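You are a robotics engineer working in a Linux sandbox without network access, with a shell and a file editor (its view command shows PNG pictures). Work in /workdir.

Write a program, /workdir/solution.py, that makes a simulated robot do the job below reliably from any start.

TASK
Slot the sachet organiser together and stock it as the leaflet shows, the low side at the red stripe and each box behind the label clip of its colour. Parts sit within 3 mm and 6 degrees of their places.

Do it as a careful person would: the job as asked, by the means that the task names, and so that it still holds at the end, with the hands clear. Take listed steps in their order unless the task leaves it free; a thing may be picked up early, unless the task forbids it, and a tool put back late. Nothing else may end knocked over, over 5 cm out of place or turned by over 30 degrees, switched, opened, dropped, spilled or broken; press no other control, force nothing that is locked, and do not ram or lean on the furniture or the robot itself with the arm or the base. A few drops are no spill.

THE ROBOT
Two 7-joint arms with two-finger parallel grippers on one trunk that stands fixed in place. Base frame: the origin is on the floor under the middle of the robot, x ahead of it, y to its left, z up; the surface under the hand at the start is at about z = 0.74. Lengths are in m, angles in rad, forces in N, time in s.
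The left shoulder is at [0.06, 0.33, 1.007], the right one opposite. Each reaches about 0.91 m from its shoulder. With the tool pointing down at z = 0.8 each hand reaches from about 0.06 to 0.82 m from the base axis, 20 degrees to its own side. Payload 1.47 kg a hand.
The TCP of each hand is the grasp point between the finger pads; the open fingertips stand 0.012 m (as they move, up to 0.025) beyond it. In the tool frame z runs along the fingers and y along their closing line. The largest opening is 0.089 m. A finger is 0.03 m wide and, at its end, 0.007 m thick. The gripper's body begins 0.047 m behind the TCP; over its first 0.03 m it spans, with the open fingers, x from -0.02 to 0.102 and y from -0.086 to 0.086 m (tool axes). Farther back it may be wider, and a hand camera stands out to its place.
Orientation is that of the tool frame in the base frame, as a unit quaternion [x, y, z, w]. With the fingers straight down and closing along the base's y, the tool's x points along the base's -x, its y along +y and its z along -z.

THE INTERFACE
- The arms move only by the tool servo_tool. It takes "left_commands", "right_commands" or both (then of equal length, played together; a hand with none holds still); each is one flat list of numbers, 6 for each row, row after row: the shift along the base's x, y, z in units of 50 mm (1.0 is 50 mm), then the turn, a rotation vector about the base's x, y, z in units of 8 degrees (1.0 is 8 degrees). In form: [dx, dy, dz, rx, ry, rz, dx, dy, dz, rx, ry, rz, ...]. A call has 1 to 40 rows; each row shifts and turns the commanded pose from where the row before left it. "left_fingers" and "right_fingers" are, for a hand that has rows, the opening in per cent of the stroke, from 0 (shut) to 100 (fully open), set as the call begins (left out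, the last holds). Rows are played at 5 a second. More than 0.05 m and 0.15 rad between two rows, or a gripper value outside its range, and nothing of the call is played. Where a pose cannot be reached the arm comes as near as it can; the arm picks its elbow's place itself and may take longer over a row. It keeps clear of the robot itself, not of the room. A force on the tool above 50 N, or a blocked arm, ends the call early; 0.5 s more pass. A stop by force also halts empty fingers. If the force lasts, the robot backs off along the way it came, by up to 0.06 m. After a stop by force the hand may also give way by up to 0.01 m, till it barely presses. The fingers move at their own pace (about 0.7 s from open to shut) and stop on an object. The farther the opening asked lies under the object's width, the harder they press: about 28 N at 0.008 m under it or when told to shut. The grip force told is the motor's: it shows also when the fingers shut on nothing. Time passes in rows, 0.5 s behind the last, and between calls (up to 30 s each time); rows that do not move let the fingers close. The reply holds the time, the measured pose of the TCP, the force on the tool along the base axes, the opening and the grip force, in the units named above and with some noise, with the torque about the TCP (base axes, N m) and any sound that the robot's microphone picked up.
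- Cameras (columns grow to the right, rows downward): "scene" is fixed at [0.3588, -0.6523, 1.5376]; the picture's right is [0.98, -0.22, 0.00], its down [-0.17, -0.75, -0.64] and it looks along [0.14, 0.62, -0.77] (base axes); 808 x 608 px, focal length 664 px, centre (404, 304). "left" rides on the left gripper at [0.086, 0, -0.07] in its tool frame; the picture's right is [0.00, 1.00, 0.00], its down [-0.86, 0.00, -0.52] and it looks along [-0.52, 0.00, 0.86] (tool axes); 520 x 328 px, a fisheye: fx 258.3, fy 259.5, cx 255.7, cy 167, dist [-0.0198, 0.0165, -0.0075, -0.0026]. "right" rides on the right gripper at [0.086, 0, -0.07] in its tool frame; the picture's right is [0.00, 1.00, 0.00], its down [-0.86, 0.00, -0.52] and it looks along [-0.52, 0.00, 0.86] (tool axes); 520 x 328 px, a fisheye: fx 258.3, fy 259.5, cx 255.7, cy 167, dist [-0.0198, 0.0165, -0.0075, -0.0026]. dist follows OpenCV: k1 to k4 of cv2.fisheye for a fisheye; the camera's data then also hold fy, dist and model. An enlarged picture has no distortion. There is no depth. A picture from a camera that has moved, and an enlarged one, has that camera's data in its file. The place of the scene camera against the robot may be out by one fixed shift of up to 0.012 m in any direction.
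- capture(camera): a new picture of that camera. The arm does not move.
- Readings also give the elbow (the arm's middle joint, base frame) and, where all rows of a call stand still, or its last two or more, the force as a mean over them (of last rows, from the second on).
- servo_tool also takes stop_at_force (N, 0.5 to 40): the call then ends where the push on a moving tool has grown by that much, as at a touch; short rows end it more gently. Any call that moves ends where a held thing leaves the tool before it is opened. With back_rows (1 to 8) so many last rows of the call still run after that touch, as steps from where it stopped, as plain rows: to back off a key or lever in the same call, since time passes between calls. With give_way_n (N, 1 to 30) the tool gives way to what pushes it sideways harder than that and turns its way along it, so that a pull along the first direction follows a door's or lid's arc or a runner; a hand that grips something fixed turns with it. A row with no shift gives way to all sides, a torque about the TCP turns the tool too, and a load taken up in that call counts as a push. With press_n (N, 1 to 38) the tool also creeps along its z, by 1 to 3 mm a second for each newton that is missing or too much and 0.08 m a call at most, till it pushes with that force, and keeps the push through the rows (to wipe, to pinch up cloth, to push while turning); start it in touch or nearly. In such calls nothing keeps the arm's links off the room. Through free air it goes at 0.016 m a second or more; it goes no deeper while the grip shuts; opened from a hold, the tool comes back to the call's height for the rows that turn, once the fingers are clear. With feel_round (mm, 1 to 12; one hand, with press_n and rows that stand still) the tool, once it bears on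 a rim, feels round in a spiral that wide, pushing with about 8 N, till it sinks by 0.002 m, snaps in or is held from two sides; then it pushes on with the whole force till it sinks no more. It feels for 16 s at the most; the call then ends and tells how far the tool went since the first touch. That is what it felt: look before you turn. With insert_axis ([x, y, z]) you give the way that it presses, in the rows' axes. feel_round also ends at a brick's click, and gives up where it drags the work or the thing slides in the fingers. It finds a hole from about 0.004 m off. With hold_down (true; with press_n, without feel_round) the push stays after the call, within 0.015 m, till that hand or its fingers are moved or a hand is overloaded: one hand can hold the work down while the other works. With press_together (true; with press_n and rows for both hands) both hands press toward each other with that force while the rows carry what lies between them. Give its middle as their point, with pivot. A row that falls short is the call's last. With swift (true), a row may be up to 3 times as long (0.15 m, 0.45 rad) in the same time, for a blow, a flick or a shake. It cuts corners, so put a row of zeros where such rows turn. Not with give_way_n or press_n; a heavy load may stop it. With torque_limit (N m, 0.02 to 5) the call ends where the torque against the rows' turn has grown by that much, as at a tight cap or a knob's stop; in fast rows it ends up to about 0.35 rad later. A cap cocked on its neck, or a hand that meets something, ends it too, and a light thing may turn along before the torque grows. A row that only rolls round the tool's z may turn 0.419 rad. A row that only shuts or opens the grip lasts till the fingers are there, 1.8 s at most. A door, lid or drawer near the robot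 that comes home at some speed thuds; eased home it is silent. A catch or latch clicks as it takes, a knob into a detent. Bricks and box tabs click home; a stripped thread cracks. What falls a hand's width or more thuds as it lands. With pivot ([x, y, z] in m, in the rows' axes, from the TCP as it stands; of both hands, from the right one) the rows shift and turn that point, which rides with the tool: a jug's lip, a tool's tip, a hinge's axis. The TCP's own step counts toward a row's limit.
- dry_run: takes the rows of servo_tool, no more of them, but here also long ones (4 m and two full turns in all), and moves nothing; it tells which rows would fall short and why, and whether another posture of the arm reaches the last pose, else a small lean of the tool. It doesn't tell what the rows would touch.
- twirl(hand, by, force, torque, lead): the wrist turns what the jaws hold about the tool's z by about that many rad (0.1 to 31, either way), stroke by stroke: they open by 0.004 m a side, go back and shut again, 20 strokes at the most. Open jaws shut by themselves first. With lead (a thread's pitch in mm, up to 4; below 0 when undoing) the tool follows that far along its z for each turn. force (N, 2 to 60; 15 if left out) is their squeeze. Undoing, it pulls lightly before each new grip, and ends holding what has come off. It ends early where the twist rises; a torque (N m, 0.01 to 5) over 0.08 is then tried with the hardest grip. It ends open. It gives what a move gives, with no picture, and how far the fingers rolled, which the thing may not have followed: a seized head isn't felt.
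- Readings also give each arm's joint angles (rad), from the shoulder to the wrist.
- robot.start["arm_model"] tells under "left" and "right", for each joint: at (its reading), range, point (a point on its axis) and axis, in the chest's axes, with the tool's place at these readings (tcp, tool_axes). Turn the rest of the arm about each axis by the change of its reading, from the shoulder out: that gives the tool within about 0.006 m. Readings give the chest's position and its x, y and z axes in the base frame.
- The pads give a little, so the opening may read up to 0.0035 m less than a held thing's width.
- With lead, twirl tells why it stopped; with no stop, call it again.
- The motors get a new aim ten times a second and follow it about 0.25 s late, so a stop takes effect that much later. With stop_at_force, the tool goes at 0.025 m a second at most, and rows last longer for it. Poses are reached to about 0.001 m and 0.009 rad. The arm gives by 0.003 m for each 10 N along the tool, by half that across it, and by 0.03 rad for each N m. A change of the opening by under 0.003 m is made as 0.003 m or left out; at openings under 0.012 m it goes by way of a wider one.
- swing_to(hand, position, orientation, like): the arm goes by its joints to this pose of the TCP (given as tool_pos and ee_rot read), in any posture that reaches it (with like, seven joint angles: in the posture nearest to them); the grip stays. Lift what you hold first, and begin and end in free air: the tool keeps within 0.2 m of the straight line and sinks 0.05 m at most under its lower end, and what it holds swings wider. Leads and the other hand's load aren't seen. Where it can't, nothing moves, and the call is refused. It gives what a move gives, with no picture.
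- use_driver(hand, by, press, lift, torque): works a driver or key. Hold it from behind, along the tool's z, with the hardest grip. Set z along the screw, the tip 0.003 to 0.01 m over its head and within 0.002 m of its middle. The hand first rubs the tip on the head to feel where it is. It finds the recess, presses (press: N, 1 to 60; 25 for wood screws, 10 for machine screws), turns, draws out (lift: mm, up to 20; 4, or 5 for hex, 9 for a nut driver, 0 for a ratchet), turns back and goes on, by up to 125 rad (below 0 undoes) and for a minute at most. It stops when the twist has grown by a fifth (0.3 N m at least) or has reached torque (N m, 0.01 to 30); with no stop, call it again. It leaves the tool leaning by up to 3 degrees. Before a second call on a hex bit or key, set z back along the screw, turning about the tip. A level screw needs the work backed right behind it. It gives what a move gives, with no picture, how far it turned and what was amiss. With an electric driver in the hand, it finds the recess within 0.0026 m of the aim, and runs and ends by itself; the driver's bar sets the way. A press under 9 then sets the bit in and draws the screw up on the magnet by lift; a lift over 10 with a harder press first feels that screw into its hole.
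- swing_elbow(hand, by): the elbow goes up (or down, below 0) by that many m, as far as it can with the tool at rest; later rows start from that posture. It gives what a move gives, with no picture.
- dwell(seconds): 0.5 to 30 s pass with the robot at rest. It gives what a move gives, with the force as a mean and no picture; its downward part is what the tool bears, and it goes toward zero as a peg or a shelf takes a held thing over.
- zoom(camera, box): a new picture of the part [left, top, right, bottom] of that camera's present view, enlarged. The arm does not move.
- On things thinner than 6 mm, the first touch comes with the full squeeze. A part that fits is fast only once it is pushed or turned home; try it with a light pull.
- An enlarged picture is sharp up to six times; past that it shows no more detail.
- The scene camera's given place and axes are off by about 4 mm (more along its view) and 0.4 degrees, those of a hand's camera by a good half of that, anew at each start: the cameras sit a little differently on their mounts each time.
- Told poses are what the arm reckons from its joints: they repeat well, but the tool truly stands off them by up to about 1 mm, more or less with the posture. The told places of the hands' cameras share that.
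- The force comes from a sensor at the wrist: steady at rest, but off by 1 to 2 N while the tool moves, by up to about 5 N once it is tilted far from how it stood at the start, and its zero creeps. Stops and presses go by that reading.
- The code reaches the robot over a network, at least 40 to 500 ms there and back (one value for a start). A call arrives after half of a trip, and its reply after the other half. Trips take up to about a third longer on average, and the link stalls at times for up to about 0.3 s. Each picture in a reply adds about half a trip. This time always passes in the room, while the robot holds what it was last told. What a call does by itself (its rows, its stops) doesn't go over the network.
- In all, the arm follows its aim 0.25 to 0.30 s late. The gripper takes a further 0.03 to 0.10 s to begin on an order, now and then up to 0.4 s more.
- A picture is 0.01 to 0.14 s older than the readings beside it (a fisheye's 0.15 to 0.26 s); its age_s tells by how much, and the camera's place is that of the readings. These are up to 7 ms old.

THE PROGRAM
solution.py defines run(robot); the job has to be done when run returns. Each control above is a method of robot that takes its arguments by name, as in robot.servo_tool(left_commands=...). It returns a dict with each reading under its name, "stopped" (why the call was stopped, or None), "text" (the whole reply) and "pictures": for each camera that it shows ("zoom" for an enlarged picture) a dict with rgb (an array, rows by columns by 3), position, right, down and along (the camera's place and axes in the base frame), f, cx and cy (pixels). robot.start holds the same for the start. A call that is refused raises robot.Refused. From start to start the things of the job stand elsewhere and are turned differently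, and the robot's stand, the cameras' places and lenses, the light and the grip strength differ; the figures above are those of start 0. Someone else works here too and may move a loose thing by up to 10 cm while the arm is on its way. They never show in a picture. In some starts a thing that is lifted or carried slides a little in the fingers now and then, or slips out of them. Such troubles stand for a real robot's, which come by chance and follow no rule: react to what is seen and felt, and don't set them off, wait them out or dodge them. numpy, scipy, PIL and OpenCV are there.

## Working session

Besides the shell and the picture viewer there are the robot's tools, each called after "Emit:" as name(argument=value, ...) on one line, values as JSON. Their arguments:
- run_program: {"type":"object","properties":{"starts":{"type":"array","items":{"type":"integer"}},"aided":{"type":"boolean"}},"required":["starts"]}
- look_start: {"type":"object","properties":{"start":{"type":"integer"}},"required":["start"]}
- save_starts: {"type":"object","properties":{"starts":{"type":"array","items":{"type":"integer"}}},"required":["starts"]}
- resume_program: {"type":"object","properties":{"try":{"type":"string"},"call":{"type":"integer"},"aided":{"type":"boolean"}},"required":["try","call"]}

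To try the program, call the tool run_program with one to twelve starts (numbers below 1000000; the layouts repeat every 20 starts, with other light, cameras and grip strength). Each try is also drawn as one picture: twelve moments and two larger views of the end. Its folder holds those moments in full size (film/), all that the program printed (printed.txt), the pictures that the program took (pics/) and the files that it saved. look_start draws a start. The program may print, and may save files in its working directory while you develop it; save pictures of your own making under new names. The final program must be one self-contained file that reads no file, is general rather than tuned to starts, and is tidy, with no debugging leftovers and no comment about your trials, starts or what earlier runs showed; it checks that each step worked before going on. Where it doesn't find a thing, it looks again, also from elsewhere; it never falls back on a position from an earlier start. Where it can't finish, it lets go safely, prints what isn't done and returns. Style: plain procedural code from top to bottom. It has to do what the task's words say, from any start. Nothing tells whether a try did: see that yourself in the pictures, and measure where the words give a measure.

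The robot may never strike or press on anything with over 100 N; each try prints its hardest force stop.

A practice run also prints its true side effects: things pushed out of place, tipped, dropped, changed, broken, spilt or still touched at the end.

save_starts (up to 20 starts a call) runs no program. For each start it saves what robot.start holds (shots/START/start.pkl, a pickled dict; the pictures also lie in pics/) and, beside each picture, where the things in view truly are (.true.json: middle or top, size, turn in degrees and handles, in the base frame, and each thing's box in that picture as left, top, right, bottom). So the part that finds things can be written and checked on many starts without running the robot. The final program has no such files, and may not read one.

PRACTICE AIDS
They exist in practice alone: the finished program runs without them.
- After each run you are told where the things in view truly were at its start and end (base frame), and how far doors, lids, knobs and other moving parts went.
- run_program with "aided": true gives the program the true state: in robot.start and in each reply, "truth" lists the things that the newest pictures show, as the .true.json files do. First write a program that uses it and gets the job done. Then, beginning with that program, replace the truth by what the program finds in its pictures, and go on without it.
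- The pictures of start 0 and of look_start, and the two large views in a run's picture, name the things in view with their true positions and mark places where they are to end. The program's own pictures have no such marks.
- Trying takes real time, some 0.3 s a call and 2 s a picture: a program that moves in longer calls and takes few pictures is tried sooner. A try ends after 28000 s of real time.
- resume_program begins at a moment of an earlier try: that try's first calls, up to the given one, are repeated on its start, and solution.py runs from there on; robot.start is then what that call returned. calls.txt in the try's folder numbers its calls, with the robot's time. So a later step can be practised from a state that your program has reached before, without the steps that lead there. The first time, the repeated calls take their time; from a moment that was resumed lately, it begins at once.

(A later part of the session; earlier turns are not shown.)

```bash
cd /workdir; cat dev/p5_job.py; cat dev/dbg.py dev/x6.py dev/truth.py dev/cfg.py
```

```text
# ---------------------------------------------------------------- looking

def require(condition, trouble):
    if not condition:
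        raise RuntimeError(trouble)


def survey(job, x=0.44):
    """Views of the whole table from high up."""
    views = []
    for hand in HANDS:
        for y, lean in ((0.44, 42), (0.44, 24), (0.13, 24), (0.13, 42)):
            go_to(job, hand, shift(x, SIDES[hand] * y, 1.12) @ pointing_down(0, lean * DEG))
            views.append(take_view(job, hand, WIDE))
    return views


def nearer_hand(pose):
    return "left" if pose[1, 3] > 0 else "right"


def circle(job, hand, place, away, slant=0):
    """Views of a place from three sides, with the tool that far away and slanting by some degrees."""
    way, views = place[:3, 3] - SHOULDERS[hand], []
    for yaw in np.arctan2(way[1], way[0]) + np.array([-110, 0, 110]) * DEG:
        tool = shift(*place[:3, 3]) @ pointing_down(yaw, -slant * DEG) @ shift(0.35 * away - 0.055, 0, -away)
        go_to(job, hand, eased(hand, tool, place))
        views.append(take_view(job, hand))
    return views


def look_closely(job, thing, fallen):
    """Looks for a thing round its last place: where it may stand, and then where it may have fallen."""
    hand = nearer_hand(thing.pose)
    views = circle(job, hand, thing.pose, 0.28, 10)
    if not fallen and locate(job, views, thing):
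        return True
    if thing.kind in BOARDS:
        return False
    for name in BOARDS:
        if distance(job.things[name].pose, thing.pose) < 0.22:
            locate(job, views, job.things[name])
    return (locate_fallen(job, views, thing, 0.06)
            and locate_fallen(job, views + circle(job, hand, middle_pose(thing), 0.18, 25), thing, 0.02))


def search(job, thing, fallen=False):
    """Looks closely round a thing's last place, and then at whatever resembles it from three rows of viewpoints."""
    for x in (0.44, 0.52, 0.36, None):
        if thing.pose[0, 3] < 1 and look_closely(job, thing, fallen):
            return
        require(x, f"the {thing.name} isn't to be found")
        views = survey(job, x)
        if thing.kind in PLATES:
            thing.pose = likeliest_pose(job, views, thing, 0.15)[1]
        else:
            thing.pose = shift(*thing.pose[:2, 3], TABLE) if fallen else thing.pose
            merit, change = candidates(job, views, thing)[0]
            if merit > SURE / 3:
                relocate(job, thing, change)


def get_bearings(job):
    """Finds the base, learns from it how the cameras sit, and then finds all the other things."""
    base, views = job.things["base"], survey(job)
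    for hand in HANDS:
        job.casts[hand] = colour_cast([view for view in views if view.hand == hand])
    if not locate(job, views, base):
        search(job, base)
    for hand in HANDS[::-1]:
        for _ in range(3):
            close = circle(job, hand, base.pose, 0.185)
            locate(job, close[1:2], base)
            if calibrate(job, hand, close, base) > SURE:
                break
            job.mounts[hand] = np.eye(4)
            search(job, base)
    loose = [thing for thing in all_but(job, [base]) if not thing.carrier]
    for thing in [thing for thing in loose if not locate(job, views, thing)]:
        search(job, thing)


# ---------------------------------------------------------------- picking and putting

MOST_SLIDE = 15 * MM


def support_of(job, thing):
    return job.things.get(thing.carrier, thing)


def holds(job, plan):
    return plan.grip.width * 0.7 < opening_of(job, plan.hand) < plan.grip.width * 1.05 + 1.5 * MM


def held_pose(job, plan):
    return tool_pose(job, plan.hand) @ inverse(plan.grip.pose)


def close_on(job, plan, path, opening):
    """Goes along the path with open fingers and shuts them; tells whether they hold the part."""
    if follow(job, plan.hand, path, force=5):
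        set_fingers(job, plan.hand, 0)
        if holds(job, plan):
            plan.part.carrier = job.hand = plan.hand
            return True
        set_fingers(job, plan.hand, opening)
    return False


def pick(job, plan):
    """Takes a last look at the part and grips it; tells whether the hand now holds it."""
    part, hand, grip, expected = plan.part, plan.hand, plan.grip, plan.part.pose
    go_to(job, hand, expected @ grip.pose @ shift(z=-0.09))
    if not locate(job, [take_view(job, hand)], support_of(job, part)):
        search(job, support_of(job, part))
        if not near(expected, part.pose, 3 * MM, 5):
            return False
        go_to(job, hand, part.pose @ grip.pose @ shift(z=-0.09))
    if not near(expected, part.pose, 8 * MM, 12):
        return False
    tool, solids = part.pose @ grip.pose, obstacles(job, part, part.pose)
    opening = max(np.linspace(grip.opening, grip.width + 2 * LEAST_PLAY, 5),
                  key=lambda opening: min(room_for(tool, opening, solids), (opening - grip.width) / 4, 2 * MM))
    ready = tool @ shift(z=-0.05)
    move(job, hand, eased(hand, at_height(ready, job.aims[hand][2, 3])), opening)
    if close_on(job, plan, [ready, tool], opening):
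        return True
    move(job, hand, ready)
    search(job, part, fallen=True)
    return False


def hand_over(job, plan):
    """Holds the part out for the other hand; tells whether that has taken it."""
    part, giver, taker, grip = plan.part, plan.hand, plan.then.hand, plan.then.grip
    carry(job, giver, part, plan.grip.pose, plan.goal @ plan.grip.pose)
    if not (holds(job, plan) and move(job, giver, plan.goal @ plan.grip.pose)):
        return False
    part.pose, ready = plan.goal, plan.goal @ grip.pose @ shift(z=-0.08)
    swing(job, taker, eased(taker, shift(0, 0.15 * SIDES[taker], 0.04) @ ready))
    follow(job, taker, [shift(z=0.04) @ ready, ready], grip.opening)
    fingers = SimpleNamespace(pose=job.aims[giver], model=gripper_model(round(opening_of(job, giver) / MM)))
    spread = np.array([8 * MM, 4 * MM, 10 * MM, DEG, 3 * DEG, DEG])
    change, support = fit(job, [take_view(job, taker)], [part], [fingers], spread)
    tool = (change if support > SURE else shift()) @ plan.goal @ grip.pose
    taken = holds(job, plan) and close_on(job, plan.then, [tool @ shift(z=-0.05), tool], grip.opening)
    if taken:
        set_fingers(job, giver, plan.grip.opening)
    leaver = giver if taken else taker
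    back = job.aims[leaver] @ shift(z=-0.08)
    follow(job, leaver, [back, eased(leaver, shift(0, 0.15 * SIDES[leaver], 0.04) @ back)])
    park(job, leaver)
    return taken


def sight(job, plan, board):
    plan.part.pose = held_pose(job, plan)
    return locate(job, [take_view(job, plan.hand)], board)


def line_up(job, plan, board, seat):
    """Carries the held part to just over a seat, as seen from high up and then from close by."""
    part, hand, grip = plan.part, plan.hand, plan.grip.pose
    for _ in range(4):
        expected = board.pose
        carry(job, hand, part, grip, expected @ seat @ grip)
        if not holds(job, plan):
            return False
        if not sight(job, plan, board):
            move(job, hand, eased(hand, shift(z=0.15) @ job.aims[hand]))
            sight(job, plan, board)
        elif near(expected, board.pose, 10 * MM, 5):
            hover = eased(hand, shift(z=ENTRY[part.kind] + 0.02) @ board.pose @ seat @ grip)
            above = eased(hand, at_height(hover, job.aims[hand][2, 3]))
            if follow(job, hand, [above, hover], force=8) and sight(job, plan, board):
                return holds(job, plan)
    return False


def height_over(job, plan, goal):
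    return held_pose(job, plan)[2, 3] - goal[2, 3]


def lower(job, plan, goal, entry):
    """Lowers the held part from the height of entry on until it bears on something."""
    hand, tool = plan.hand, goal @ plan.grip.pose
    follow(job, hand, [eased(hand, shift(z=entry + 0.015) @ tool), shift(z=entry + 5 * MM) @ tool, shift(z=2 * MM) @ tool],
           force=7)
    if holds(job, plan):
        press(job, hand, height_over(job, plan, goal), press_n=6)


def insert(job, plan, goal):
    """Lowers the held part into its seat, feeling round if it stops too high; tells whether it is in.

    A part that has slid down in the fingers stops high too, but is then held from two sides.
    """
    kind = plan.part.kind
    lower(job, plan, goal, ENTRY[kind])
    if height_over(job, plan, goal) < (2.5 * MM if ENTRY[kind] < 0.02 else MOST_SLIDE):
        return True
    if "box" in kind or not holds(job, plan):
        return False
    press(job, plan.hand, press_n=8, feel_round=5)
    held_in = "two sides" in str(job.reply["stopped"])
    press(job, plan.hand, height_over(job, plan, goal), press_n=6)
    return height_over(job, plan, goal) < (MOST_SLIDE if held_in or ENTRY[kind] > 0.02 else 2.5 * MM)


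def let_go(job, plan, carrier, pose):
    set_fingers(job, plan.hand, max(opening_of(job, plan.hand) + 5 * MM, 16 * MM))
    plan.part.carrier, plan.part.pose = carrier, pose
    rise(job, plan.hand)


def put(job, plan, seat):
    """Sets the held part into its seat on the base; tells whether it went in."""
    base = job.things["base"]
    for _ in range(2):
        if holds(job, plan) and line_up(job, plan, base, seat) and insert(job, plan, base.pose @ seat) and holds(job, plan):
            let_go(job, plan, "base", base.pose @ seat)
            return True
    return False


def set_down(job, plan, pose):
    """Stands the held part on the table, unless something is in the way."""
    carry(job, plan.hand, plan.part, plan.grip.pose, pose @ plan.grip.pose)
    if holds(job, plan):
        move(job, plan.hand, shift(z=0.03) @ pose @ plan.grip.pose, force=7)
        lower(job, plan, pose, 0)
    if holds(job, plan) and height_over(job, plan, pose) < MOST_SLIDE:
        let_go(job, plan, None, pose)


def recover(job, plan):
    """Deals with a part that isn't where the plan was to leave it: stands it on the table, or finds where it fell."""
    part = plan.part
    if holds(job, plan):
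        poses = [place @ turn(z=yaw * DEG) @ rest for place in free_places(job, part) for yaw in range(0, 360, 45)
                 for rest in rests(part.kind)[:1]]
        set_down(job, plan, min(poses, key=lambda pose: costs_at(job, part, pose, 0.03, True)[plan.choice]))
        require(not holds(job, plan) or part.carrier is None, f"the {part.name} can't be put anywhere")
    if part.carrier:
        find_dropped(job, plan)


def find_dropped(job, plan):
    part = plan.part
    part.pose = held_pose(job, plan)
    part.carrier, part.pose = None, shift(*middle_pose(part)[:2, 3], TABLE)
    set_fingers(job, plan.hand, STROKE)
    search(job, part, fallen=True)


def carry_out(job, plan, name):
    """Tries to follow a plan for the seat of this name."""
    base = job.things["base"]
    origin = inverse(base.pose)
    if not pick(job, plan):
        return
    if plan.way == "by hand" and hand_over(job, plan):
        plan = plan.then
    if plan.way == "by table":
        set_down(job, plan, plan.goal)
    elif plan.way == "directly" and put(job, plan, origin @ plan.goal):
        job.filled[name] = plan.part.name
    if plan.part.carrier in HANDS:
        recover(job, plan)


# ---------------------------------------------------------------- the job

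def plan_for(job, name):
    """The best plan for filling a seat; of the walls, any will do, but one that is out of its rack goes first."""
    goal = job.things["base"].pose @ SEATS[name]
    if name in job.things:
        return choose(job, job.things[name], [goal, goal @ turn(z=np.pi)])
    walls = [wall for wall in load_of(job, None) if wall.kind == "wall"] or load_of(job, "wall rack")
    return min((choose(job, wall, [goal]) for wall in walls), key=lambda plan: plan.cost)


def fill(job, names):
    """Fills the open ones of these seats, the hardest first."""
    while plans := {name: plan_for(job, name) for name in names if name not in job.filled}:
        name = max(plans, key=lambda name: plans[name].cost if plans[name].cost < np.inf else -1)
        plan = plans[name]
        for _ in range(8):
            require(plan.cost < np.inf, f"no hand can bring the {plan.part.name} to its place")
            carry_out(job, plan, name)
            if name in job.filled:
                break
            plan = plan_for(job, name)
        require(name in job.filled, f"the {plan.part.name} doesn't go into its place")


def measure(job, views, part):
    spread = np.array([6 * MM, 6 * MM, 10 * MM, 0, 0, 6 * DEG])
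    return fit(job, views, [part], all_but(job, [part]), spread)


def inspect(job, names):
    base = job.things["base"]
    views = circle(job, nearer_hand(base.pose), base.pose @ shift(z=0.07), 0.2)
    found = locate(job, views, base)
    for name in names:
        if name in job.filled and job.things[job.filled[name]].carrier == "base":
            measure(job, views, job.things[job.filled[name]])
    return found


def run(robot):
    job = SimpleNamespace(robot=robot, reply=robot.start, things=all_things(), filled={}, hand="left",
                          aims={}, casts={}, mounts={hand: np.eye(4) for hand in HANDS})
    job.aims = {hand: tool_pose(job, hand) for hand in HANDS}
    try:
        get_bearings(job)
        for step in STEPS:
            fill(job, step)
            inspect(job, step)
    except (RuntimeError, robot.Refused) as trouble:
        print(f"Stopped, because {trouble}. Not done:", ", ".join(name for name in SEATS if name not in job.filled))
    for hand in HANDS:
        park(job, hand)


import pickle, time, os, functools
LOG=open('log.txt','w') if 'runs' in os.getcwd() else None
DBG=SimpleNamespace(job=None,n=0,truth=None,depth=0,tag='')
def P(*a): print('%4.0f'%DBG.job.reply['time'] if DBG.job else '',' '*DBG.depth+' '.join(str(x) for x in a),file=LOG,flush=True)
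def TR():
    return things_from_truth(DBG.truth) if DBG.truth else {}
def fmt(d): return '(%.1f %.1f %.1f|%.1f)'%(*(d[:3]/MM),d[5]/DEG)
def err(t,pose=None):
    T=TR(); pose=t.pose if pose is None else pose
    if not T: return ''
    if t.kind=='wall': c=min((x for x in T.values() if x.kind=='wall'),key=lambda x:distance(x.pose,pose))
    elif t.kind=='wall rack': return err(new_thing('wall','wall',pose@RACKS['wall rack'][0][2]))
    elif t.kind=='rail rack': return err(new_thing('low rail','low rail',pose@RACKS['rail rack'][0][2]))
    elif t.name in T: c=T[t.name]
    else: return ''
    d=difference(pose,c.pose); d[5]=wrap(heading(c.pose)-heading(pose))
    if t.kind not in ('wall','base'): d[5]=wrap(2*d[5])/2
    return fmt(d)+(' tilt %s'%c.tilt if c.tilt else '')
class Spy:
    def __init__(s,r): s.r=r; s.start=r.start; s.Refused=r.Refused; DBG.truth=r.start.get('truth'); s.calls=0
    def __getattr__(s,k):
        f=getattr(s.r,k)
        def g(**kw):
            before=TR(); s.calls+=1
            try: r=f(**kw)
            except s.Refused as e: P('REFUSED',k,str(e)[:150]); raise
            DBG.truth=r.get('truth')
            st=r.get('stopped')
            if st and 'as much as was asked' not in st: P('STOP call',s.calls,k,st[:140])
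            if 'sound' in r.get('text','') : P('SOUND',[l for l in r['text'].split('\n') if 'sound' in l][:1])
            if 'feel_round' in kw: P('FEEL',[l for l in r['text'].split('\n') if 'first touch' in l])
            held=[t for t in DBG.job.things.values() if t.carrier in HANDS] if DBG.job else []
            for n,t in TR().items():
                if n in before and not any(h.kind==t.kind for h in held) and (distance(t.pose,before[n].pose)>0.004 or abs(t.tilt-before[n].tilt)>4):
                    P('MOVED call',s.calls,k,n,(before[n].pose[:3,3]*1000).round(),'->',(t.pose[:3,3]*1000).round(),'dyaw %.0f'%(wrap(heading(t.pose)-heading(before[n].pose))/DEG),'tilt',t.tilt,'hand',np.round(DBG.job.aims[DBG.job.hand][:3,3]*1000))
            return r
        return g
def state(job): return dict(things={n:(t.kind,t.pose.copy(),t.carrier) for n,t in job.things.items()},mounts=dict(job.mounts),casts=dict(job.casts),filled=dict(job.filled),hand=job.hand)
_as_view=as_view
def as_view(hand,picture,tool,opening):
    DBG.n+=1; os.makedirs('v',exist_ok=True)
    pickle.dump(dict(picture,hand=hand,tool=tool,opening=opening,truth=DBG.truth,tag=DBG.tag,state=state(DBG.job),call=DBG.job.robot.calls),open('v/%03d.pkl'%DBG.n,'wb'))
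    v=_as_view(hand,picture,tool,opening); v.n=DBG.n; return v
def spy(name,before=None,after=None):
    f=globals()[name]
    def g(*a,**k):
        if a and hasattr(a[0],'things'): DBG.job=a[0]
        if before: P(name,before(*a,**k)); DBG.depth+=1
        try: r=f(*a,**k)
        finally: DBG.depth-=bool(before)
        if after:
            m=after(r,*a,**k)
            if m is not None: P(name,'=',m)
        return r
    globals()[name]=g
MERITS=[]
def inhand(job,plan): return err(plan.part,held_pose(job,plan))+' w %.1f'%(opening_of(job,plan.hand)/MM)
def _m(): r=' '.join('%.2f'%m for m in MERITS[:1])+('/'+' '.join('%.2f'%m for m in sorted(MERITS[1:])[::-1][:2]) if MERITS[1:] else ''); MERITS.clear(); return r
def gd(g): return '%s lean %.0f'%((g.pose[:3,3]/MM).round(),np.arctan2(g.pose[2,0],-g.pose[2,2])/DEG if abs(g.pose[2,1])<0.5 else 999)
spy('try_pose',after=lambda r,*a:MERITS.append(r[0]))
spy('locate',after=lambda r,job,views,t,*a:'%s v%d %s %s err %s'%(t.name,views[-1].n,bool(r),_m(),err(t)))
spy('calibrate',after=lambda r,job,h,*a:'%s %.2f %s %s'%(h,r,(difference(np.eye(4),job.mounts[h])/([MM]*3+[DEG]*3)).round(2),err(job.things['base'])))
spy('get_bearings',before=lambda job:'')
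spy('search',before=lambda job,t,*a,**k:'%s call %d'%(t.name,job.robot.calls))
spy('pick',before=lambda job,p:'%s %s cost %.1f grip %s call %d %s'%(p.part.name,p.hand,p.cost,gd(p.grip),job.robot.calls,p.way),after=lambda r,job,p:'%s %s'%(r,inhand(job,p)))
spy('put',before=lambda job,p,*a:'',after=lambda r,job,p,*a:'%s %s'%(r,err(p.part)))
spy('set_down',before=lambda job,p,pose:str(pose[:3,3].round(3)),after=lambda r,job,p,*a:'%s %s'%(p.part.carrier,err(p.part)))
spy('hand_over',before=lambda job,p:'at %s yaw %.0f to %s call %d'%(p.goal[:3,3].round(3),heading(p.goal)/DEG,gd(p.then.grip),job.robot.calls),after=lambda r,job,p:'%s %s'%(r,inhand(job,p.then if r else p)))
spy('sight',after=lambda r,job,p,*a:'hand '+inhand(job,p))
spy('insert',after=lambda r,job,p,goal:'%s h %.1f %s %s'%(r,height_over(job,p,goal)/MM,err(p.part,goal),np.round(job.reply[p.hand+'_ft_force'],1)))
spy('lower',after=lambda r,job,p,goal,e:'h %.1f'%(height_over(job,p,goal)/MM))
spy('recover',before=lambda job,p:'%s %s'%(p.part.name,inhand(job,p)))
spy('inspect',before=lambda job,n:'')
def seat_err(job,t):
    T=TR()
    return err(t,T['base'].pose@inverse(job.things['base'].pose)@t.pose) if T else ''
spy('measure',after=lambda r,job,views,t:'%s v%d %.2f %s true %s'%(t.name,views[-1].n,r[1],fmt(difference(t.pose,r[0]@t.pose)),seat_err(job,t)))
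def final(job):
    T=TR()
    if not T: return
    B=T['base'].pose; out=[]
    for n,seat in SEATS.items():
        e=err(new_thing(n,'wall' if 'slot' in n else job.things[n].kind,B@seat))
        if e: out.append(n+e)
    P('FINAL',' '.join(out))
_run=run
def run(robot):
    t0=time.time()
    try: _run(Spy(robot))
    finally: final(DBG.job); P('real %.0f s, calls %d, views %d'%(time.time()-t0,DBG.job.robot.calls,DBG.n))
def mid_err(t,pose):
    c=[x for x in (DBG.truth or []) if TRUE_NAMES.get(x['name'],x['name'].replace(' label',''))==t.name or (t.kind=='wall' and 'wall' in x['name'])]
    m=apply(pose,middle_of(t.kind)); s='mid %s tilt %.0f'%((m*1000).round(),np.arccos(np.clip(pose[2,2],-1,1))/DEG)
    if c: x=min(c,key=lambda x:np.linalg.norm(x['centre']-m)); s+=' TRUE d %s tilt %s'%(((x['centre']-m)*1000).round(),x['tilt'])
    return s
_ft=fit; LAST=[0,0]
def fit(*a,**k): r=_ft(*a,**k); LAST[1]=r[1]; return r
spy('likeliest_pose',after=lambda r,*a:LAST.__setitem__(0,r[0]))
spy('locate_fallen',after=lambda r,job,views,t,*a:'%s v%d-%d %s score %.2f sup %.2f %s'%(t.name,views[0].n,views[-1].n,r,*LAST,mid_err(t,t.pose)))
_carry_out=carry_out
def carry_out(job,plan,name):
    _carry_out(job,plan,name); os.makedirs('s',exist_ok=True); pickle.dump(state(job),open('s/%03d.pkl'%job.robot.calls,'wb'))
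if globals().get('RESUME') or os.path.exists('/workdir/dev/resume.txt'):
    def get_bearings(job):
        DBG.job=job; st=pickle.load(open('/workdir/runs/'+open('/workdir/dev/resume.txt').read().strip(),'rb'))
        job.mounts,job.casts,job.filled,job.hand=st['mounts'],st['casts'],st['filled'],st['hand']
        job.things={k:new_thing(k,kind,pose,c) for k,(kind,pose,c) in st['things'].items()}

# deliberate drops for practice
SEED=int(os.getcwd().split('start')[-1]) if 'runs' in os.getcwd() else 0
RNG=np.random.default_rng(SEED)
DROPS=set(RNG.choice(4,NDROP[0],replace=False))|set(4+RNG.choice(3,NDROP[1],replace=False))|set(7+RNG.choice(6,NDROP[2],replace=False))|({13} if NDROP[3] else set())|set(14+RNG.choice(6,NDROP[4],replace=False))
_carry=carry; _follow=follow
def carry(job,hand,part,grip,goal):
    k=len(job.filled)
    if k not in DROPS: return _carry(job,hand,part,grip,goal)
    DROPS.discard(k)
    global follow
    def cut(job,hand,path,*a):
        global follow
        follow=_follow
        t=RNG.uniform(0,1); i=int(round(1+t*(len(path)-2))); P('DROP',part.name,'at',i,'of',len(path))
        _follow(job,hand,path[:i]+[shift(z=0.01)@path[i]@turn(*RNG.normal(size=3)*[.15,.08,.05])])
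        _follow(job,hand,[job.aims[hand]@nudge(RNG.normal(size=6)*[.003,.003,0,.03,.03,.03])],0.089)
        job.reply=job.robot.dwell(seconds=1)
        return False
    follow=cut
    return _carry(job,hand,part,grip,goal)
_fill=fill
def fill(job,names):
    for _ in range(3):
        try: return _fill(job,names)
        except RuntimeError as e:
            P('GIVEUP',e)
            m=[n for n in names if n in str(e) and n not in job.filled and job.things[n].kind not in PLATES[:4]]
            if not m or any(t.carrier in HANDS for t in job.things.values()): raise
            job.filled[m[0]]=m[0]
_inspect=inspect
def inspect(job,names):
    if len(job.filled)>=STOPAT: raise RuntimeError('enough')
    if len(job.filled)>=20: _inspect(job,SEATS)


TRUE_NAMES = {'green tea box':'green box','spiced tea box':'red box','sweetener box':'pink box','sugar box':'brown box','organiser base':'base'}
def things_from_truth(truth):
    T={}; walls=[]
    for t in truth:
        n=TRUE_NAMES.get(t['name'],t['name'].replace(' label','')); yaw=t['yaw']*DEG; c=t['centre']
        kind='wall' if 'wall' in n else 'clip' if 'clip' in n else ('tall box' if t['size'][2]>0.1 else 'short box') if 'box' in n else n
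        if kind=='wall': yaw+=np.pi/2; n='wall %d'%(len(walls)+1); walls.append(n)
        T[n]=SimpleNamespace(name=n,kind=kind,pose=shift(c[0],c[1],t['foot_top_z'][0])@turn(z=yaw),tilt=t['tilt'],size=t['size'])
    return T
def add_racks(T):
    w=[T['wall %d'%i].pose for i in (1,2,3,4)]
    p=w[0].copy(); p[:3,3]=np.mean([x[:3,3] for x in w],0); p[2,3]=0.74
    T['wall rack']=SimpleNamespace(name='wall rack',kind='wall rack',pose=p)
    r=T['medium rail'].pose@shift(0,0.02,-0.004)
    T['rail rack']=SimpleNamespace(name='rail rack',kind='rail rack',pose=r)
    T['header']=SimpleNamespace(name='header',kind='header',pose=r@shift(0,0.06,0.016))
NDROP=(0,0,3,1,3); STOPAT=99
```

```bash
cd /workdir; sed -n '/^def likeliest_pose/,/^# ------/p' solution.py | head -70; cat dev/t_fall.py; cat /tmp/ed.py; cat dev/sum.py dev/sum2.py dev/vis.py; cat dev/t_plan.py; df -h /workdir | tail -1; du -sh runs
```

```text
def likeliest_pose(job, views, part, spread):
    """Lets the best of many random poses climb to the views' edges, from coarse to fine: the winner's score and pose."""
    rng, known, middle = np.random.default_rng(len(views)), all_but(job, [part]), middle_of(part.kind)
    gaps = [strange_edges(job, view, known) for view in views]
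    colours = [0 * view.faint if part.kind in PLATES else evidence(job, view, colour_of(part), known, False)[..., 0]
               for view in views]
    shape = MODELS["slotted clip" if part.kind == "clip" else part.kind]
    some = np.linspace(0, len(shape.points) - 1, 100).astype(int)
    points, directions = shape.points[some] - middle, shape.directions[some]
    levers = np.r_[1, 1, 1, [np.linalg.norm(np.cross(points, axis), axis=1).max() for axis in np.eye(3)]]

    def rate(poses):
        sunk = np.maximum(TABLE - MM - lowest(poses, shape.corners - middle), 0)
        return scores_of(job, views, maps, points, directions, poses) - 10 * sunk

    poses = np.array([middle_pose(part), *random_poses(rng, part, spread, 60000)])
    for blur, count in SCHEDULE:
        maps = [score_maps(*pair, blur) for pair in zip(gaps, colours)]
        poses = np.concatenate([poses, *[poses[:count // 6] @ flip for flip in FLIPS]])
        scores = np.concatenate([rate(batch) for batch in np.array_split(poses, len(poses) // 3000 + 1)])
        best = np.argsort(-scores)[:count]
        poses, scores = poses[best], scores[best]
        for _ in range(20 + 6000 // count):
            trials = poses @ nudges(rng.normal(size=(count, 6)) * rng.choice([0.2, 0.6], (count, 1)) * blur * MM / levers)
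            rated = rate(trials)
            poses[rated > scores], scores = trials[rated > scores], np.maximum(rated, scores)
        poses = poses[np.argsort(-scores)]
    return scores.max(), poses[0] @ shift(*-middle)


def locate_fallen(job, views, part, spread):
    """Looks for a part in any position round its last place; tells whether it was found."""
    score, pose = likeliest_pose(job, views, part, spread)
    angle = 2.4 * MM / np.linalg.norm(middle_of(part.kind) - part.model.corners[0])
    change, support = fit(job, views, [placed(part, pose)], all_but(job, [part]), np.repeat([2.4 * MM, angle], 3),
                          middle_pose(placed(part, pose)))
    found = score > 0.08 and support > SURE - 0.1
    if found:
        part.pose, part.carrier = change @ pose, None
    return found


# ---------------------------------------------------------------- looking
exec(open('/workdir/dev/vis.py').read())
import re,glob,os
def cases():
    out=[('017_start66','wall 4',None),('017_start70','wall 1',None)]; seen=set()
    for f in sorted(glob.glob('/workdir/runs/0[1-9]*/log.txt')):
        run=f.split('/')[-2]; fresh=False
        for l in open(f):
            if ' DROP ' in l or 'left the tool' in l: fresh=True
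            m=re.search(r'locate_fallen = (.*) v(\d+)-(\d+)',l)
            if m and fresh: out.append((run,m[1],int(m[2]))); fresh=False
    return out
def load_case(run,name,n):
    if n is None: n=len(glob.glob(f'/workdir/runs/{run}/v/*.pkl'))-2
    job,v=rec(run,n); V=[rec(run,k)[1] for k in (n,n+1,n+2)]; part=job.things[name]
    if part.pose[0,3]>5: part.pose=shift(*V[1].gripper.pose[:2,3],0.74)
    for b in BOARDS:
        if distance(job.things[b].pose,part.pose)<0.22: locate(job,V,job.things[b])
    return job,V,part
def truth_of(V,part,pose):
    m=apply(pose,middle_of(part.kind))
    c=[x for v in V for x in (v.raw['truth'] or []) if TRUE_NAMES.get(x['name'],x['name'].replace(' label',''))==part.name or (part.kind=='wall' and 'wall' in x['name'])]
    t=np.arccos(np.clip(pose[2,2],-1,1))/DEG
    if not c: return '%s t%.0f'%((m*1000).round().astype(int),t)
    x=min(c,key=lambda x:np.linalg.norm(x['centre']-m)); return 'd%.0f t%.0f/%d'%(np.linalg.norm(x['centre']-m)*1000,t,x['tilt'])
if __name__=='__main__':
  C=cases(); sel=sys.argv[1]
  for i,c in enumerate(C):
    if not (i%2=='ab'.index(sel) if sel in 'ab' else str(i) in sel.split(',')): continue
    job,V,part=load_case(*c); t0=time.time(); R=likely_poses(job,V,part,0.06)
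    R.sort(key=lambda r:-r[0]); R=[R[0]]+[r for r in R[1:] if not any(near(r[3]@shift(*middle_of(part.kind)),R[0][3]@shift(*middle_of(part.kind))@f,0.004,8) for f in (np.eye(4),FLIPS[2])[:1+(part.kind!='wall')])]
    print(i,c[0][-3:],c[1],'%.0fs'%(time.time()-t0),' | '.join('%.2f %.2f %.2f %s'%(*r[:3],truth_of(V,part,r[3])) for r in R[:3]),flush=True)
def sub(path,old,new,count=1):
    s=open(path).read(); assert old in s,(path,old); open(path,'w').write(s.replace(old,new,count))
def between(path,a,b,new):
    s=open(path).read(); i=s.index(a); j=s.index(b,i) if b else len(s); open(path,'w').write(s[:i]+new+s[j:])
P1,P2,P3,P4,P4B,P5=('/workdir/dev/'+n+'.py' for n in 'p1_shapes p2_arms p3_plans p4_vision p4b_fallen p5_job'.split())
import sys,re
for d in sys.argv[1:]:
    print('==',d); line=''; be=hand=''
    for l in open(d+'/log.txt'):
        t,l=l[:4].strip(),l[5:].strip()
        if l.startswith('pick ') and '=' not in l:
            if line: print(line)
            m=re.match(r'pick (.*) (left|right) cost (\S+) grip \[(.*)\] lean (\S+) call (\d+) (.*)',l); line='%s#%s %s %s c%s L%s %s|'%(t,m[6],m[1],m[2][0],m[3],m[5],m[7].replace('directly',''))
        elif l.startswith('locate') and line:
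            m=re.match(r'locate = (.*) v(\d+) (\w+) (.*) err ?(.*)',l); line+=' %s%s'%('' if m[3]=='True' else 'v%s!'%m[2],m[4].replace('0.','.'))
            if m[1]=='base': be=m[5]
        elif l.startswith('pick = False'): line+=' MISS'+l[12:]
        elif l.startswith('sight'): hand=l[13:]
        elif l.startswith('insert'): line+=' B%s H%s L %s'%(be,hand.split(' w ')[0],re.sub(r' \[.*','',l[9:]).replace('True ','').replace('False','NO'))
        elif l.startswith('lower'): h=l[8:]
        elif l.startswith('FEEL'): line+=' FEEL'
        elif l.startswith(('search','recover','SKIP','REFUSED','hand_over =','set_down =','STOP','MOVED')): line+=' '+re.sub(r'servo_tool|stopped in|call ','',l)[:70].upper()
        elif l.startswith('inspect'): line+=' I'
        elif l.startswith(('FINAL','LANDED')): print(line); line=''; print(l)
import sys,re
for d in sys.argv[1:]:
    print('==',d); show=False; last=''
    for l in open(d+'/log.txt'):
        t,l=l[:4].strip(),l[5:].strip()
        if l.startswith('pick ') and '=' not in l and not show: last=t+' '+l
        if l.startswith(('DROP','search','recover','GIVEUP','STOP')) and not show: print(last); show=True
        if show and not l.startswith(('lower','sight','put','recover','locate = base','locate = rail','locate = wall r')) or l.startswith(('MOVED','real','REFUSED')) or ' False' in l and show: print('  ',t,re.sub(r' +',' ',l.replace('. ',' ').replace('.]',']'))[:150])
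        if l.startswith('put = True'): show=False
import sys,time,pickle; sys.path.insert(0,'/workdir/dev')
from data import *; from tile import tile
def PARTS(*n): return ''.join(open(f'/workdir/dev/{p}.py').read() for p in n)
exec(PARTS('p1_shapes','p2_arms','p3_plans','p4_vision','p4b_fallen','truth'))
def mk(v): 
    w=as_view(v['hand'],v,v['tool'],v['opening']); w.tag=v['tag']; w.rgb=v['rgb']; return w
def newjob(): return SimpleNamespace(mounts={h:np.eye(4) for h in HANDS},casts={},table=0.74,things={},hand='left')
def draw(job,view,members,others=(),k=1,img=None,c=(0,255,0),gain=1.3):
    if img is None: img=cv2.resize(np.clip(view.rgb*float(gain),0,255).astype(np.uint8),None,fx=k,fy=k,interpolation=cv2.INTER_CUBIC)
    P=np.concatenate([apply(t.pose,t.model.points) for t in members]); P=P[in_sight(job,view,P,list(members)+list(others)+[view.gripper])]
    for u in (project(job,view,P)+0.5)*k: img[int(u[1]),int(u[0])]=c
    return img
def rec(run,n):
    v=pickle.load(open(f'/workdir/runs/{run}/v/{n:03d}.pkl','rb')); w=mk(v); st=v['state']; job=newjob()
    job.mounts,job.casts,job.filled,job.hand=st['mounts'],st['casts'],st['filled'],st['hand']
    job.things={k:new_thing(k,kind,pose,c) for k,(kind,pose,c) in st['things'].items()}
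    w.truth=things_from_truth(v['truth']) if v['truth'] else {}; w.raw=v
    return job,w
import json,glob,time,pickle,os,sys
exec(''.join(open(f'/workdir/dev/{p}.py').read() for p in ('p1_shapes','p2_arms','p3_plans','p4_vision','truth')))
def layout(st):
    for s in (st+40,st+20,st):
        if os.path.exists(f'/tmp/lay{s}.pkl'):
            try:
                L=pickle.load(open(f'/tmp/lay{s}.pkl','rb'))[0]
                T={n:new_thing(n,k,p,c) for n,(k,p,c) in L.items()}
                if len(T)==23 and all(abs(t.pose[0,3])<2 for t in T.values()): return T,'found'
            except Exception as e: pass
    for f in glob.glob(f'shots/{st}/pics/*scene.true.json'):
        d=json.load(open(f)); d=d if isinstance(d,list) else d.get('things',d)
    T=things_from_truth(d); add_racks(T)
    for n,k,p in (('blue clip','clip',(0.33,0.1)),('yellow clip','clip',(0.33,-0.1)),('blue box','tall box',(0.4,0.55)),('yellow box','tall box',(0.35,-0.3))):
        T[n]=SimpleNamespace(name=n,kind=k,pose=shift(*p,0.74)@turn(z=st))
    return {n:new_thing(n,t.kind,t.pose) for n,t in T.items()},'truth'
if __name__=='__main__':
  for st in [int(x) for x in sys.argv[1:]] or range(20):
    T,how=layout(st)
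    job=SimpleNamespace(things=T,hand='right',filled={}); out=[]; t0=time.time(); B=T['base'].pose
    for step in STEPS:
        todo=list(step)
        while todo:
            plans={}
            for name in todo:
                part=T[name.replace('slot','wall')]; g=B@SEATS[name]
                plans[name]=choose(job,part,[g] if part.kind=='wall' else [g,g@turn(z=np.pi)])
            name=max(plans,key=lambda n:plans[n].cost); b=plans[name]; todo.remove(name); b.part.pose=B@SEATS[name]
            if b.cost==np.inf: out.append(name+':NONE')
            else:
                job.hand=b.hand
                if b.cost>7: out.append('%s:%.0f%s'%(name,b.cost,'' if b.way=='directly' else '/'+b.way))
    print(st,how,'(%.3f %.3f %.0f)'%(B[0,3],B[1,3],heading(B)/DEG),'%.1fs'%(time.time()-t0),' '.join(out),flush=True)
/dev/vda        252G  4.2G   78G   6% /
2.7G	runs
```

```bash
cd /workdir; ls runs | tr '\n' ' '; grep -h "measure" runs/017_start72/log.txt runs/017_start79/log.txt | cut -c6- | sed 's/measure = //' | head -60; grep -h FINAL runs/017_start7[29]/log.txt
```

```text
002_start0 003_start0 004_start0 005_start1 005_start13 005_start18 006_start0 006_start10 006_start11 006_start12 006_start13 006_start15 006_start18 006_start3 006_start5 006_start7 007_start17 007_start3 007_start5 007_start9 008_start9 009_start32 010_start21 010_start22 010_start24 010_start26 010_start28 010_start33 010_start36 010_start39 010_start40 010_start52 011_start8 012_start8 013_start41 014_start41 015_start41 016_start41 016_start42 016_start43 016_start44 016_start45 016_start47 016_start48 016_start50 017_start66 017_start70 017_start72 017_start79 018_start101 018_start102 019_start103 019_start104  STOP call 67 servo_tool stopped in row 8 (right hand): it sank and bears again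, or is held from two sides; the commanded pose is now the measured one
 STOP call 82 servo_tool stopped in row 8 (right hand): it sank and bears again, or is held from two sides; the commanded pose is now the measured one
 STOP call 97 servo_tool stopped in row 8 (right hand): it sank and bears again, or is held from two sides; the commanded pose is now the measured one
 wall 3 v30 0.66 (-0.2 0.8 -1.1|-0.2) true (-1.2 -0.7 0.0|0.0)
 wall 4 v30 0.60 (-0.4 0.2 -0.9|-0.1) true (-0.7 -0.3 0.0|0.0)
 wall 2 v30 0.61 (-0.2 -0.0 -0.7|-0.3) true (0.0 -0.9 0.0|0.0)
 wall 1 v30 0.73 (0.1 -0.4 -0.6|-0.0) true (0.5 -0.5 0.0|0.0)
 tall rail v36 0.81 (-0.4 -0.1 -0.0|-0.0) true (-0.5 -1.0 -0.0|1.0)
 medium rail v42 0.77 (0.1 -0.1 -0.0|0.0) true (1.2 -0.7 -0.0|1.0)
 low rail v49 0.71 (0.5 0.2 -0.1|-0.0) true (1.7 0.3 -0.0|1.0)
 STOP call 225 servo_tool stopped in row 8 (right hand): it sank and bears again, or is held from two sides; the commanded pose is now the measured one
 green clip v71 0.74 (-0.7 -0.0 -0.2|0.7) true (-1.4 1.4 -0.0|1.0)
 red clip v71 0.80 (-0.5 0.0 0.0|0.4) true (-2.0 0.7 -0.0|1.0)
 pink clip v71 0.78 (-0.5 0.1 0.3|-0.6) true (0.3 0.5 -0.0|1.0)
 brown clip v71 0.82 (1.0 -0.4 0.6|0.2) true (1.6 -1.2 -0.0|1.0) tilt 1
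 blue clip v71 0.84 (-0.8 0.1 0.3|0.0) true 
 yellow clip v71 0.92 (0.8 -0.4 -0.2|0.4) true 
 header v77 0.53 (0.7 -0.3 2.2|-0.0) true 
 brown box v89 0.38 (0.5 0.0 -2.5|0.1) true (0.9 -1.8 -0.0|1.0)
 blue box v89 0.48 (0.1 1.2 2.2|-1.6) true 
 yellow box v89 0.34 (-1.3 1.2 0.8|0.3) true 
 green box v101 0.64 (-0.8 -1.7 -1.1|0.8) true (0.4 -1.1 -0.0|1.0)
 red box v101 0.60 (-0.2 0.0 -1.6|0.7) true (1.0 -0.3 -0.0|1.0)
 pink box v101 0.46 (1.7 4.9 -7.6|-0.0) true (-1.8 0.6 -0.0|1.0)
 wall 1 v29 0.73 (0.1 0.1 -0.6|-0.2) true (0.1 0.1 0.0|0.0)
 wall 4 v29 0.55 (-0.2 0.0 -0.1|0.1) true (-0.3 -0.3 0.0|0.0)
 wall 3 v29 0.63 (-0.1 0.2 -0.1|0.1) true (0.3 0.3 0.0|0.0)
 wall 2 v29 0.79 (0.0 -0.2 -0.6|0.1) true (-0.1 -0.1 0.0|0.0)
 tall rail v35 0.87 (0.3 0.2 -0.3|0.0) true (1.0 0.2 0.0|0.0)
 medium rail v41 0.78 (-0.7 0.2 0.4|0.0) true (0.1 1.0 -0.0|0.0)
 low rail v47 0.67 (-0.9 0.1 0.2|0.1) true (0.1 0.7 0.0|0.0)
 green clip v69 0.85 (1.2 -0.3 0.2|0.1) true (1.2 -1.2 0.0|0.0)
 red clip v69 0.86 (1.1 0.3 0.3|-0.3) true (1.0 0.2 -0.0|0.0)
 pink clip v69 0.75 (-0.8 0.1 0.2|-0.4) true (-0.5 0.3 0.0|0.0)
 brown clip v69 0.83 (0.8 -0.0 0.6|0.1) true (0.3 -0.5 0.0|0.0)
 blue clip v69 0.86 (-0.9 0.5 0.5|0.0) true 
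 yellow clip v69 0.90 (0.1 0.8 0.5|0.1) true 
 header v75 0.59 (-0.0 -0.2 2.1|-0.2) true 
 brown box v87 0.44 (-2.0 -1.3 -2.9|-0.8) true (-1.5 -0.8 0.0|-1.0)
 blue box v87 0.48 (-0.4 1.2 0.8|-0.8) true 
 yellow box v87 0.42 (-1.3 0.1 1.9|-0.0) true 
 green box v101 0.53 (-0.3 0.2 -0.4|0.4) true (-0.3 0.8 -0.0|0.0)
 red box v101 0.57 (-1.6 0.1 -0.7|-0.1) true (-1.9 0.5 -0.0|0.0)
 pink box v101 0.55 (2.2 -5.5 0.2|0.3) true (1.5 -1.1 0.0|0.0)
1054 FINAL slot 1(-1.2 -0.7 0.0|0.0) slot 2(-0.7 -0.3 0.0|0.0) slot 3(0.0 -0.9 0.0|0.0) slot 4(0.5 -0.5 0.0|0.0) tall rail(0.5 -0.7 0.0|1.0) medium rail(1.0 0.3 0.0|1.0) tilt 1 low rail(1.0 -1.0 0.0|1.0) green clip(1.4 -1.4 0.0|1.0) red clip(2.0 -0.7 0.0|1.0) pink clip(0.3 0.5 0.0|1.0) brown clip(1.6 -1.2 0.0|1.0) tilt 1 brown box(0.9 -1.8 0.0|1.0) green box(0.4 -1.1 0.0|1.0) red box(1.0 -0.3 0.0|1.0) pink box(1.8 -0.6 0.0|1.0)
 972 FINAL slot 1(0.1 0.1 0.0|0.0) slot 2(0.7 -0.4 0.0|0.0) slot 3(0.3 0.3 0.0|0.0) slot 4(0.9 -0.2 0.0|0.0) tall rail(-0.0 0.3 0.0|0.0) medium rail(0.1 1.0 0.0|0.0) low rail(0.1 0.7 0.0|0.0) green clip(-1.2 1.2 0.0|0.0) red clip(-1.0 -0.2 0.0|0.0) pink clip(-0.5 0.3 0.0|0.0) brown clip(-0.3 0.5 0.0|0.0) brown box(-1.5 -0.8 0.0|-1.0) green box(-0.3 0.8 0.0|0.0) red box(-1.9 0.5 0.0|0.0) pink box(-1.5 1.1 0.0|0.0)
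```

```bash
cd /workdir; grep -n "blue box" runs/019_start103/log.txt | head -12 | cut -c1-170; n=$(grep -n "pick blue box" runs/019_start103/log.txt | sed -n 2p | cut -d: -f1); sed -n "${n},+9p" runs/019_start103/log.txt | cut -c1-200; cat runs/019_start103/printed.txt | tail -5 | cut -c1-400
```

```text
9:  46  locate = blue box v8 True 0.00/0.78 0.42 err 
213: 718 pick blue box left cost 0.5 grip [ -0.  -4. 105.] lean 10 call 326 directly
214: 726  locate = blue box v92 True 0.45/0.45 0.11 err 
217: 736  DROP blue box at 18 of 27
219: 744 recover blue box  w 88.9
220: 745  search blue box call 336
223: 754   locate_fallen = blue box v93-95 True score 0.61 sup 0.55 mid [471. 194. 767.] tilt 83
224: 766   locate_fallen = blue box v93-98 True score 0.56 sup 0.52 mid [471. 194. 767.] tilt 83
225: 766 pick blue box left cost 17.6 grip [  0.  11. 115.] lean -30 call 348 by table
226: 778  locate = blue box v99 True 0.45 err 
227: 785  search blue box call 353
230: 795   locate_fallen = blue box v100-102 True score 0.64 sup 0.49 mid [470. 194. 766.] tilt 83
 766 pick blue box left cost 17.6 grip [  0.  11. 115.] lean -30 call 348 by table
 778  locate = blue box v99 True 0.45 err 
 785  search blue box call 353
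 795   locate = base v102 True 0.57 err (-0.9 -1.3 0.0|0.6)
 795   locate = rail rack v102 True 0.69 err (316.0 81.8 10.0|-14.3)
 795   locate_fallen = blue box v100-102 True score 0.64 sup 0.49 mid [470. 194. 766.] tilt 83
 807   locate_fallen = blue box v100-105 True score 0.59 sup 0.50 mid [470. 194. 766.] tilt 83
 807 pick = False  w 66.1
 807 pick blue box left cost 17.3 grip [  0.  11. 115.] lean -30 call 366 by table
 819  locate = blue box v106 True 0.47 err 
```

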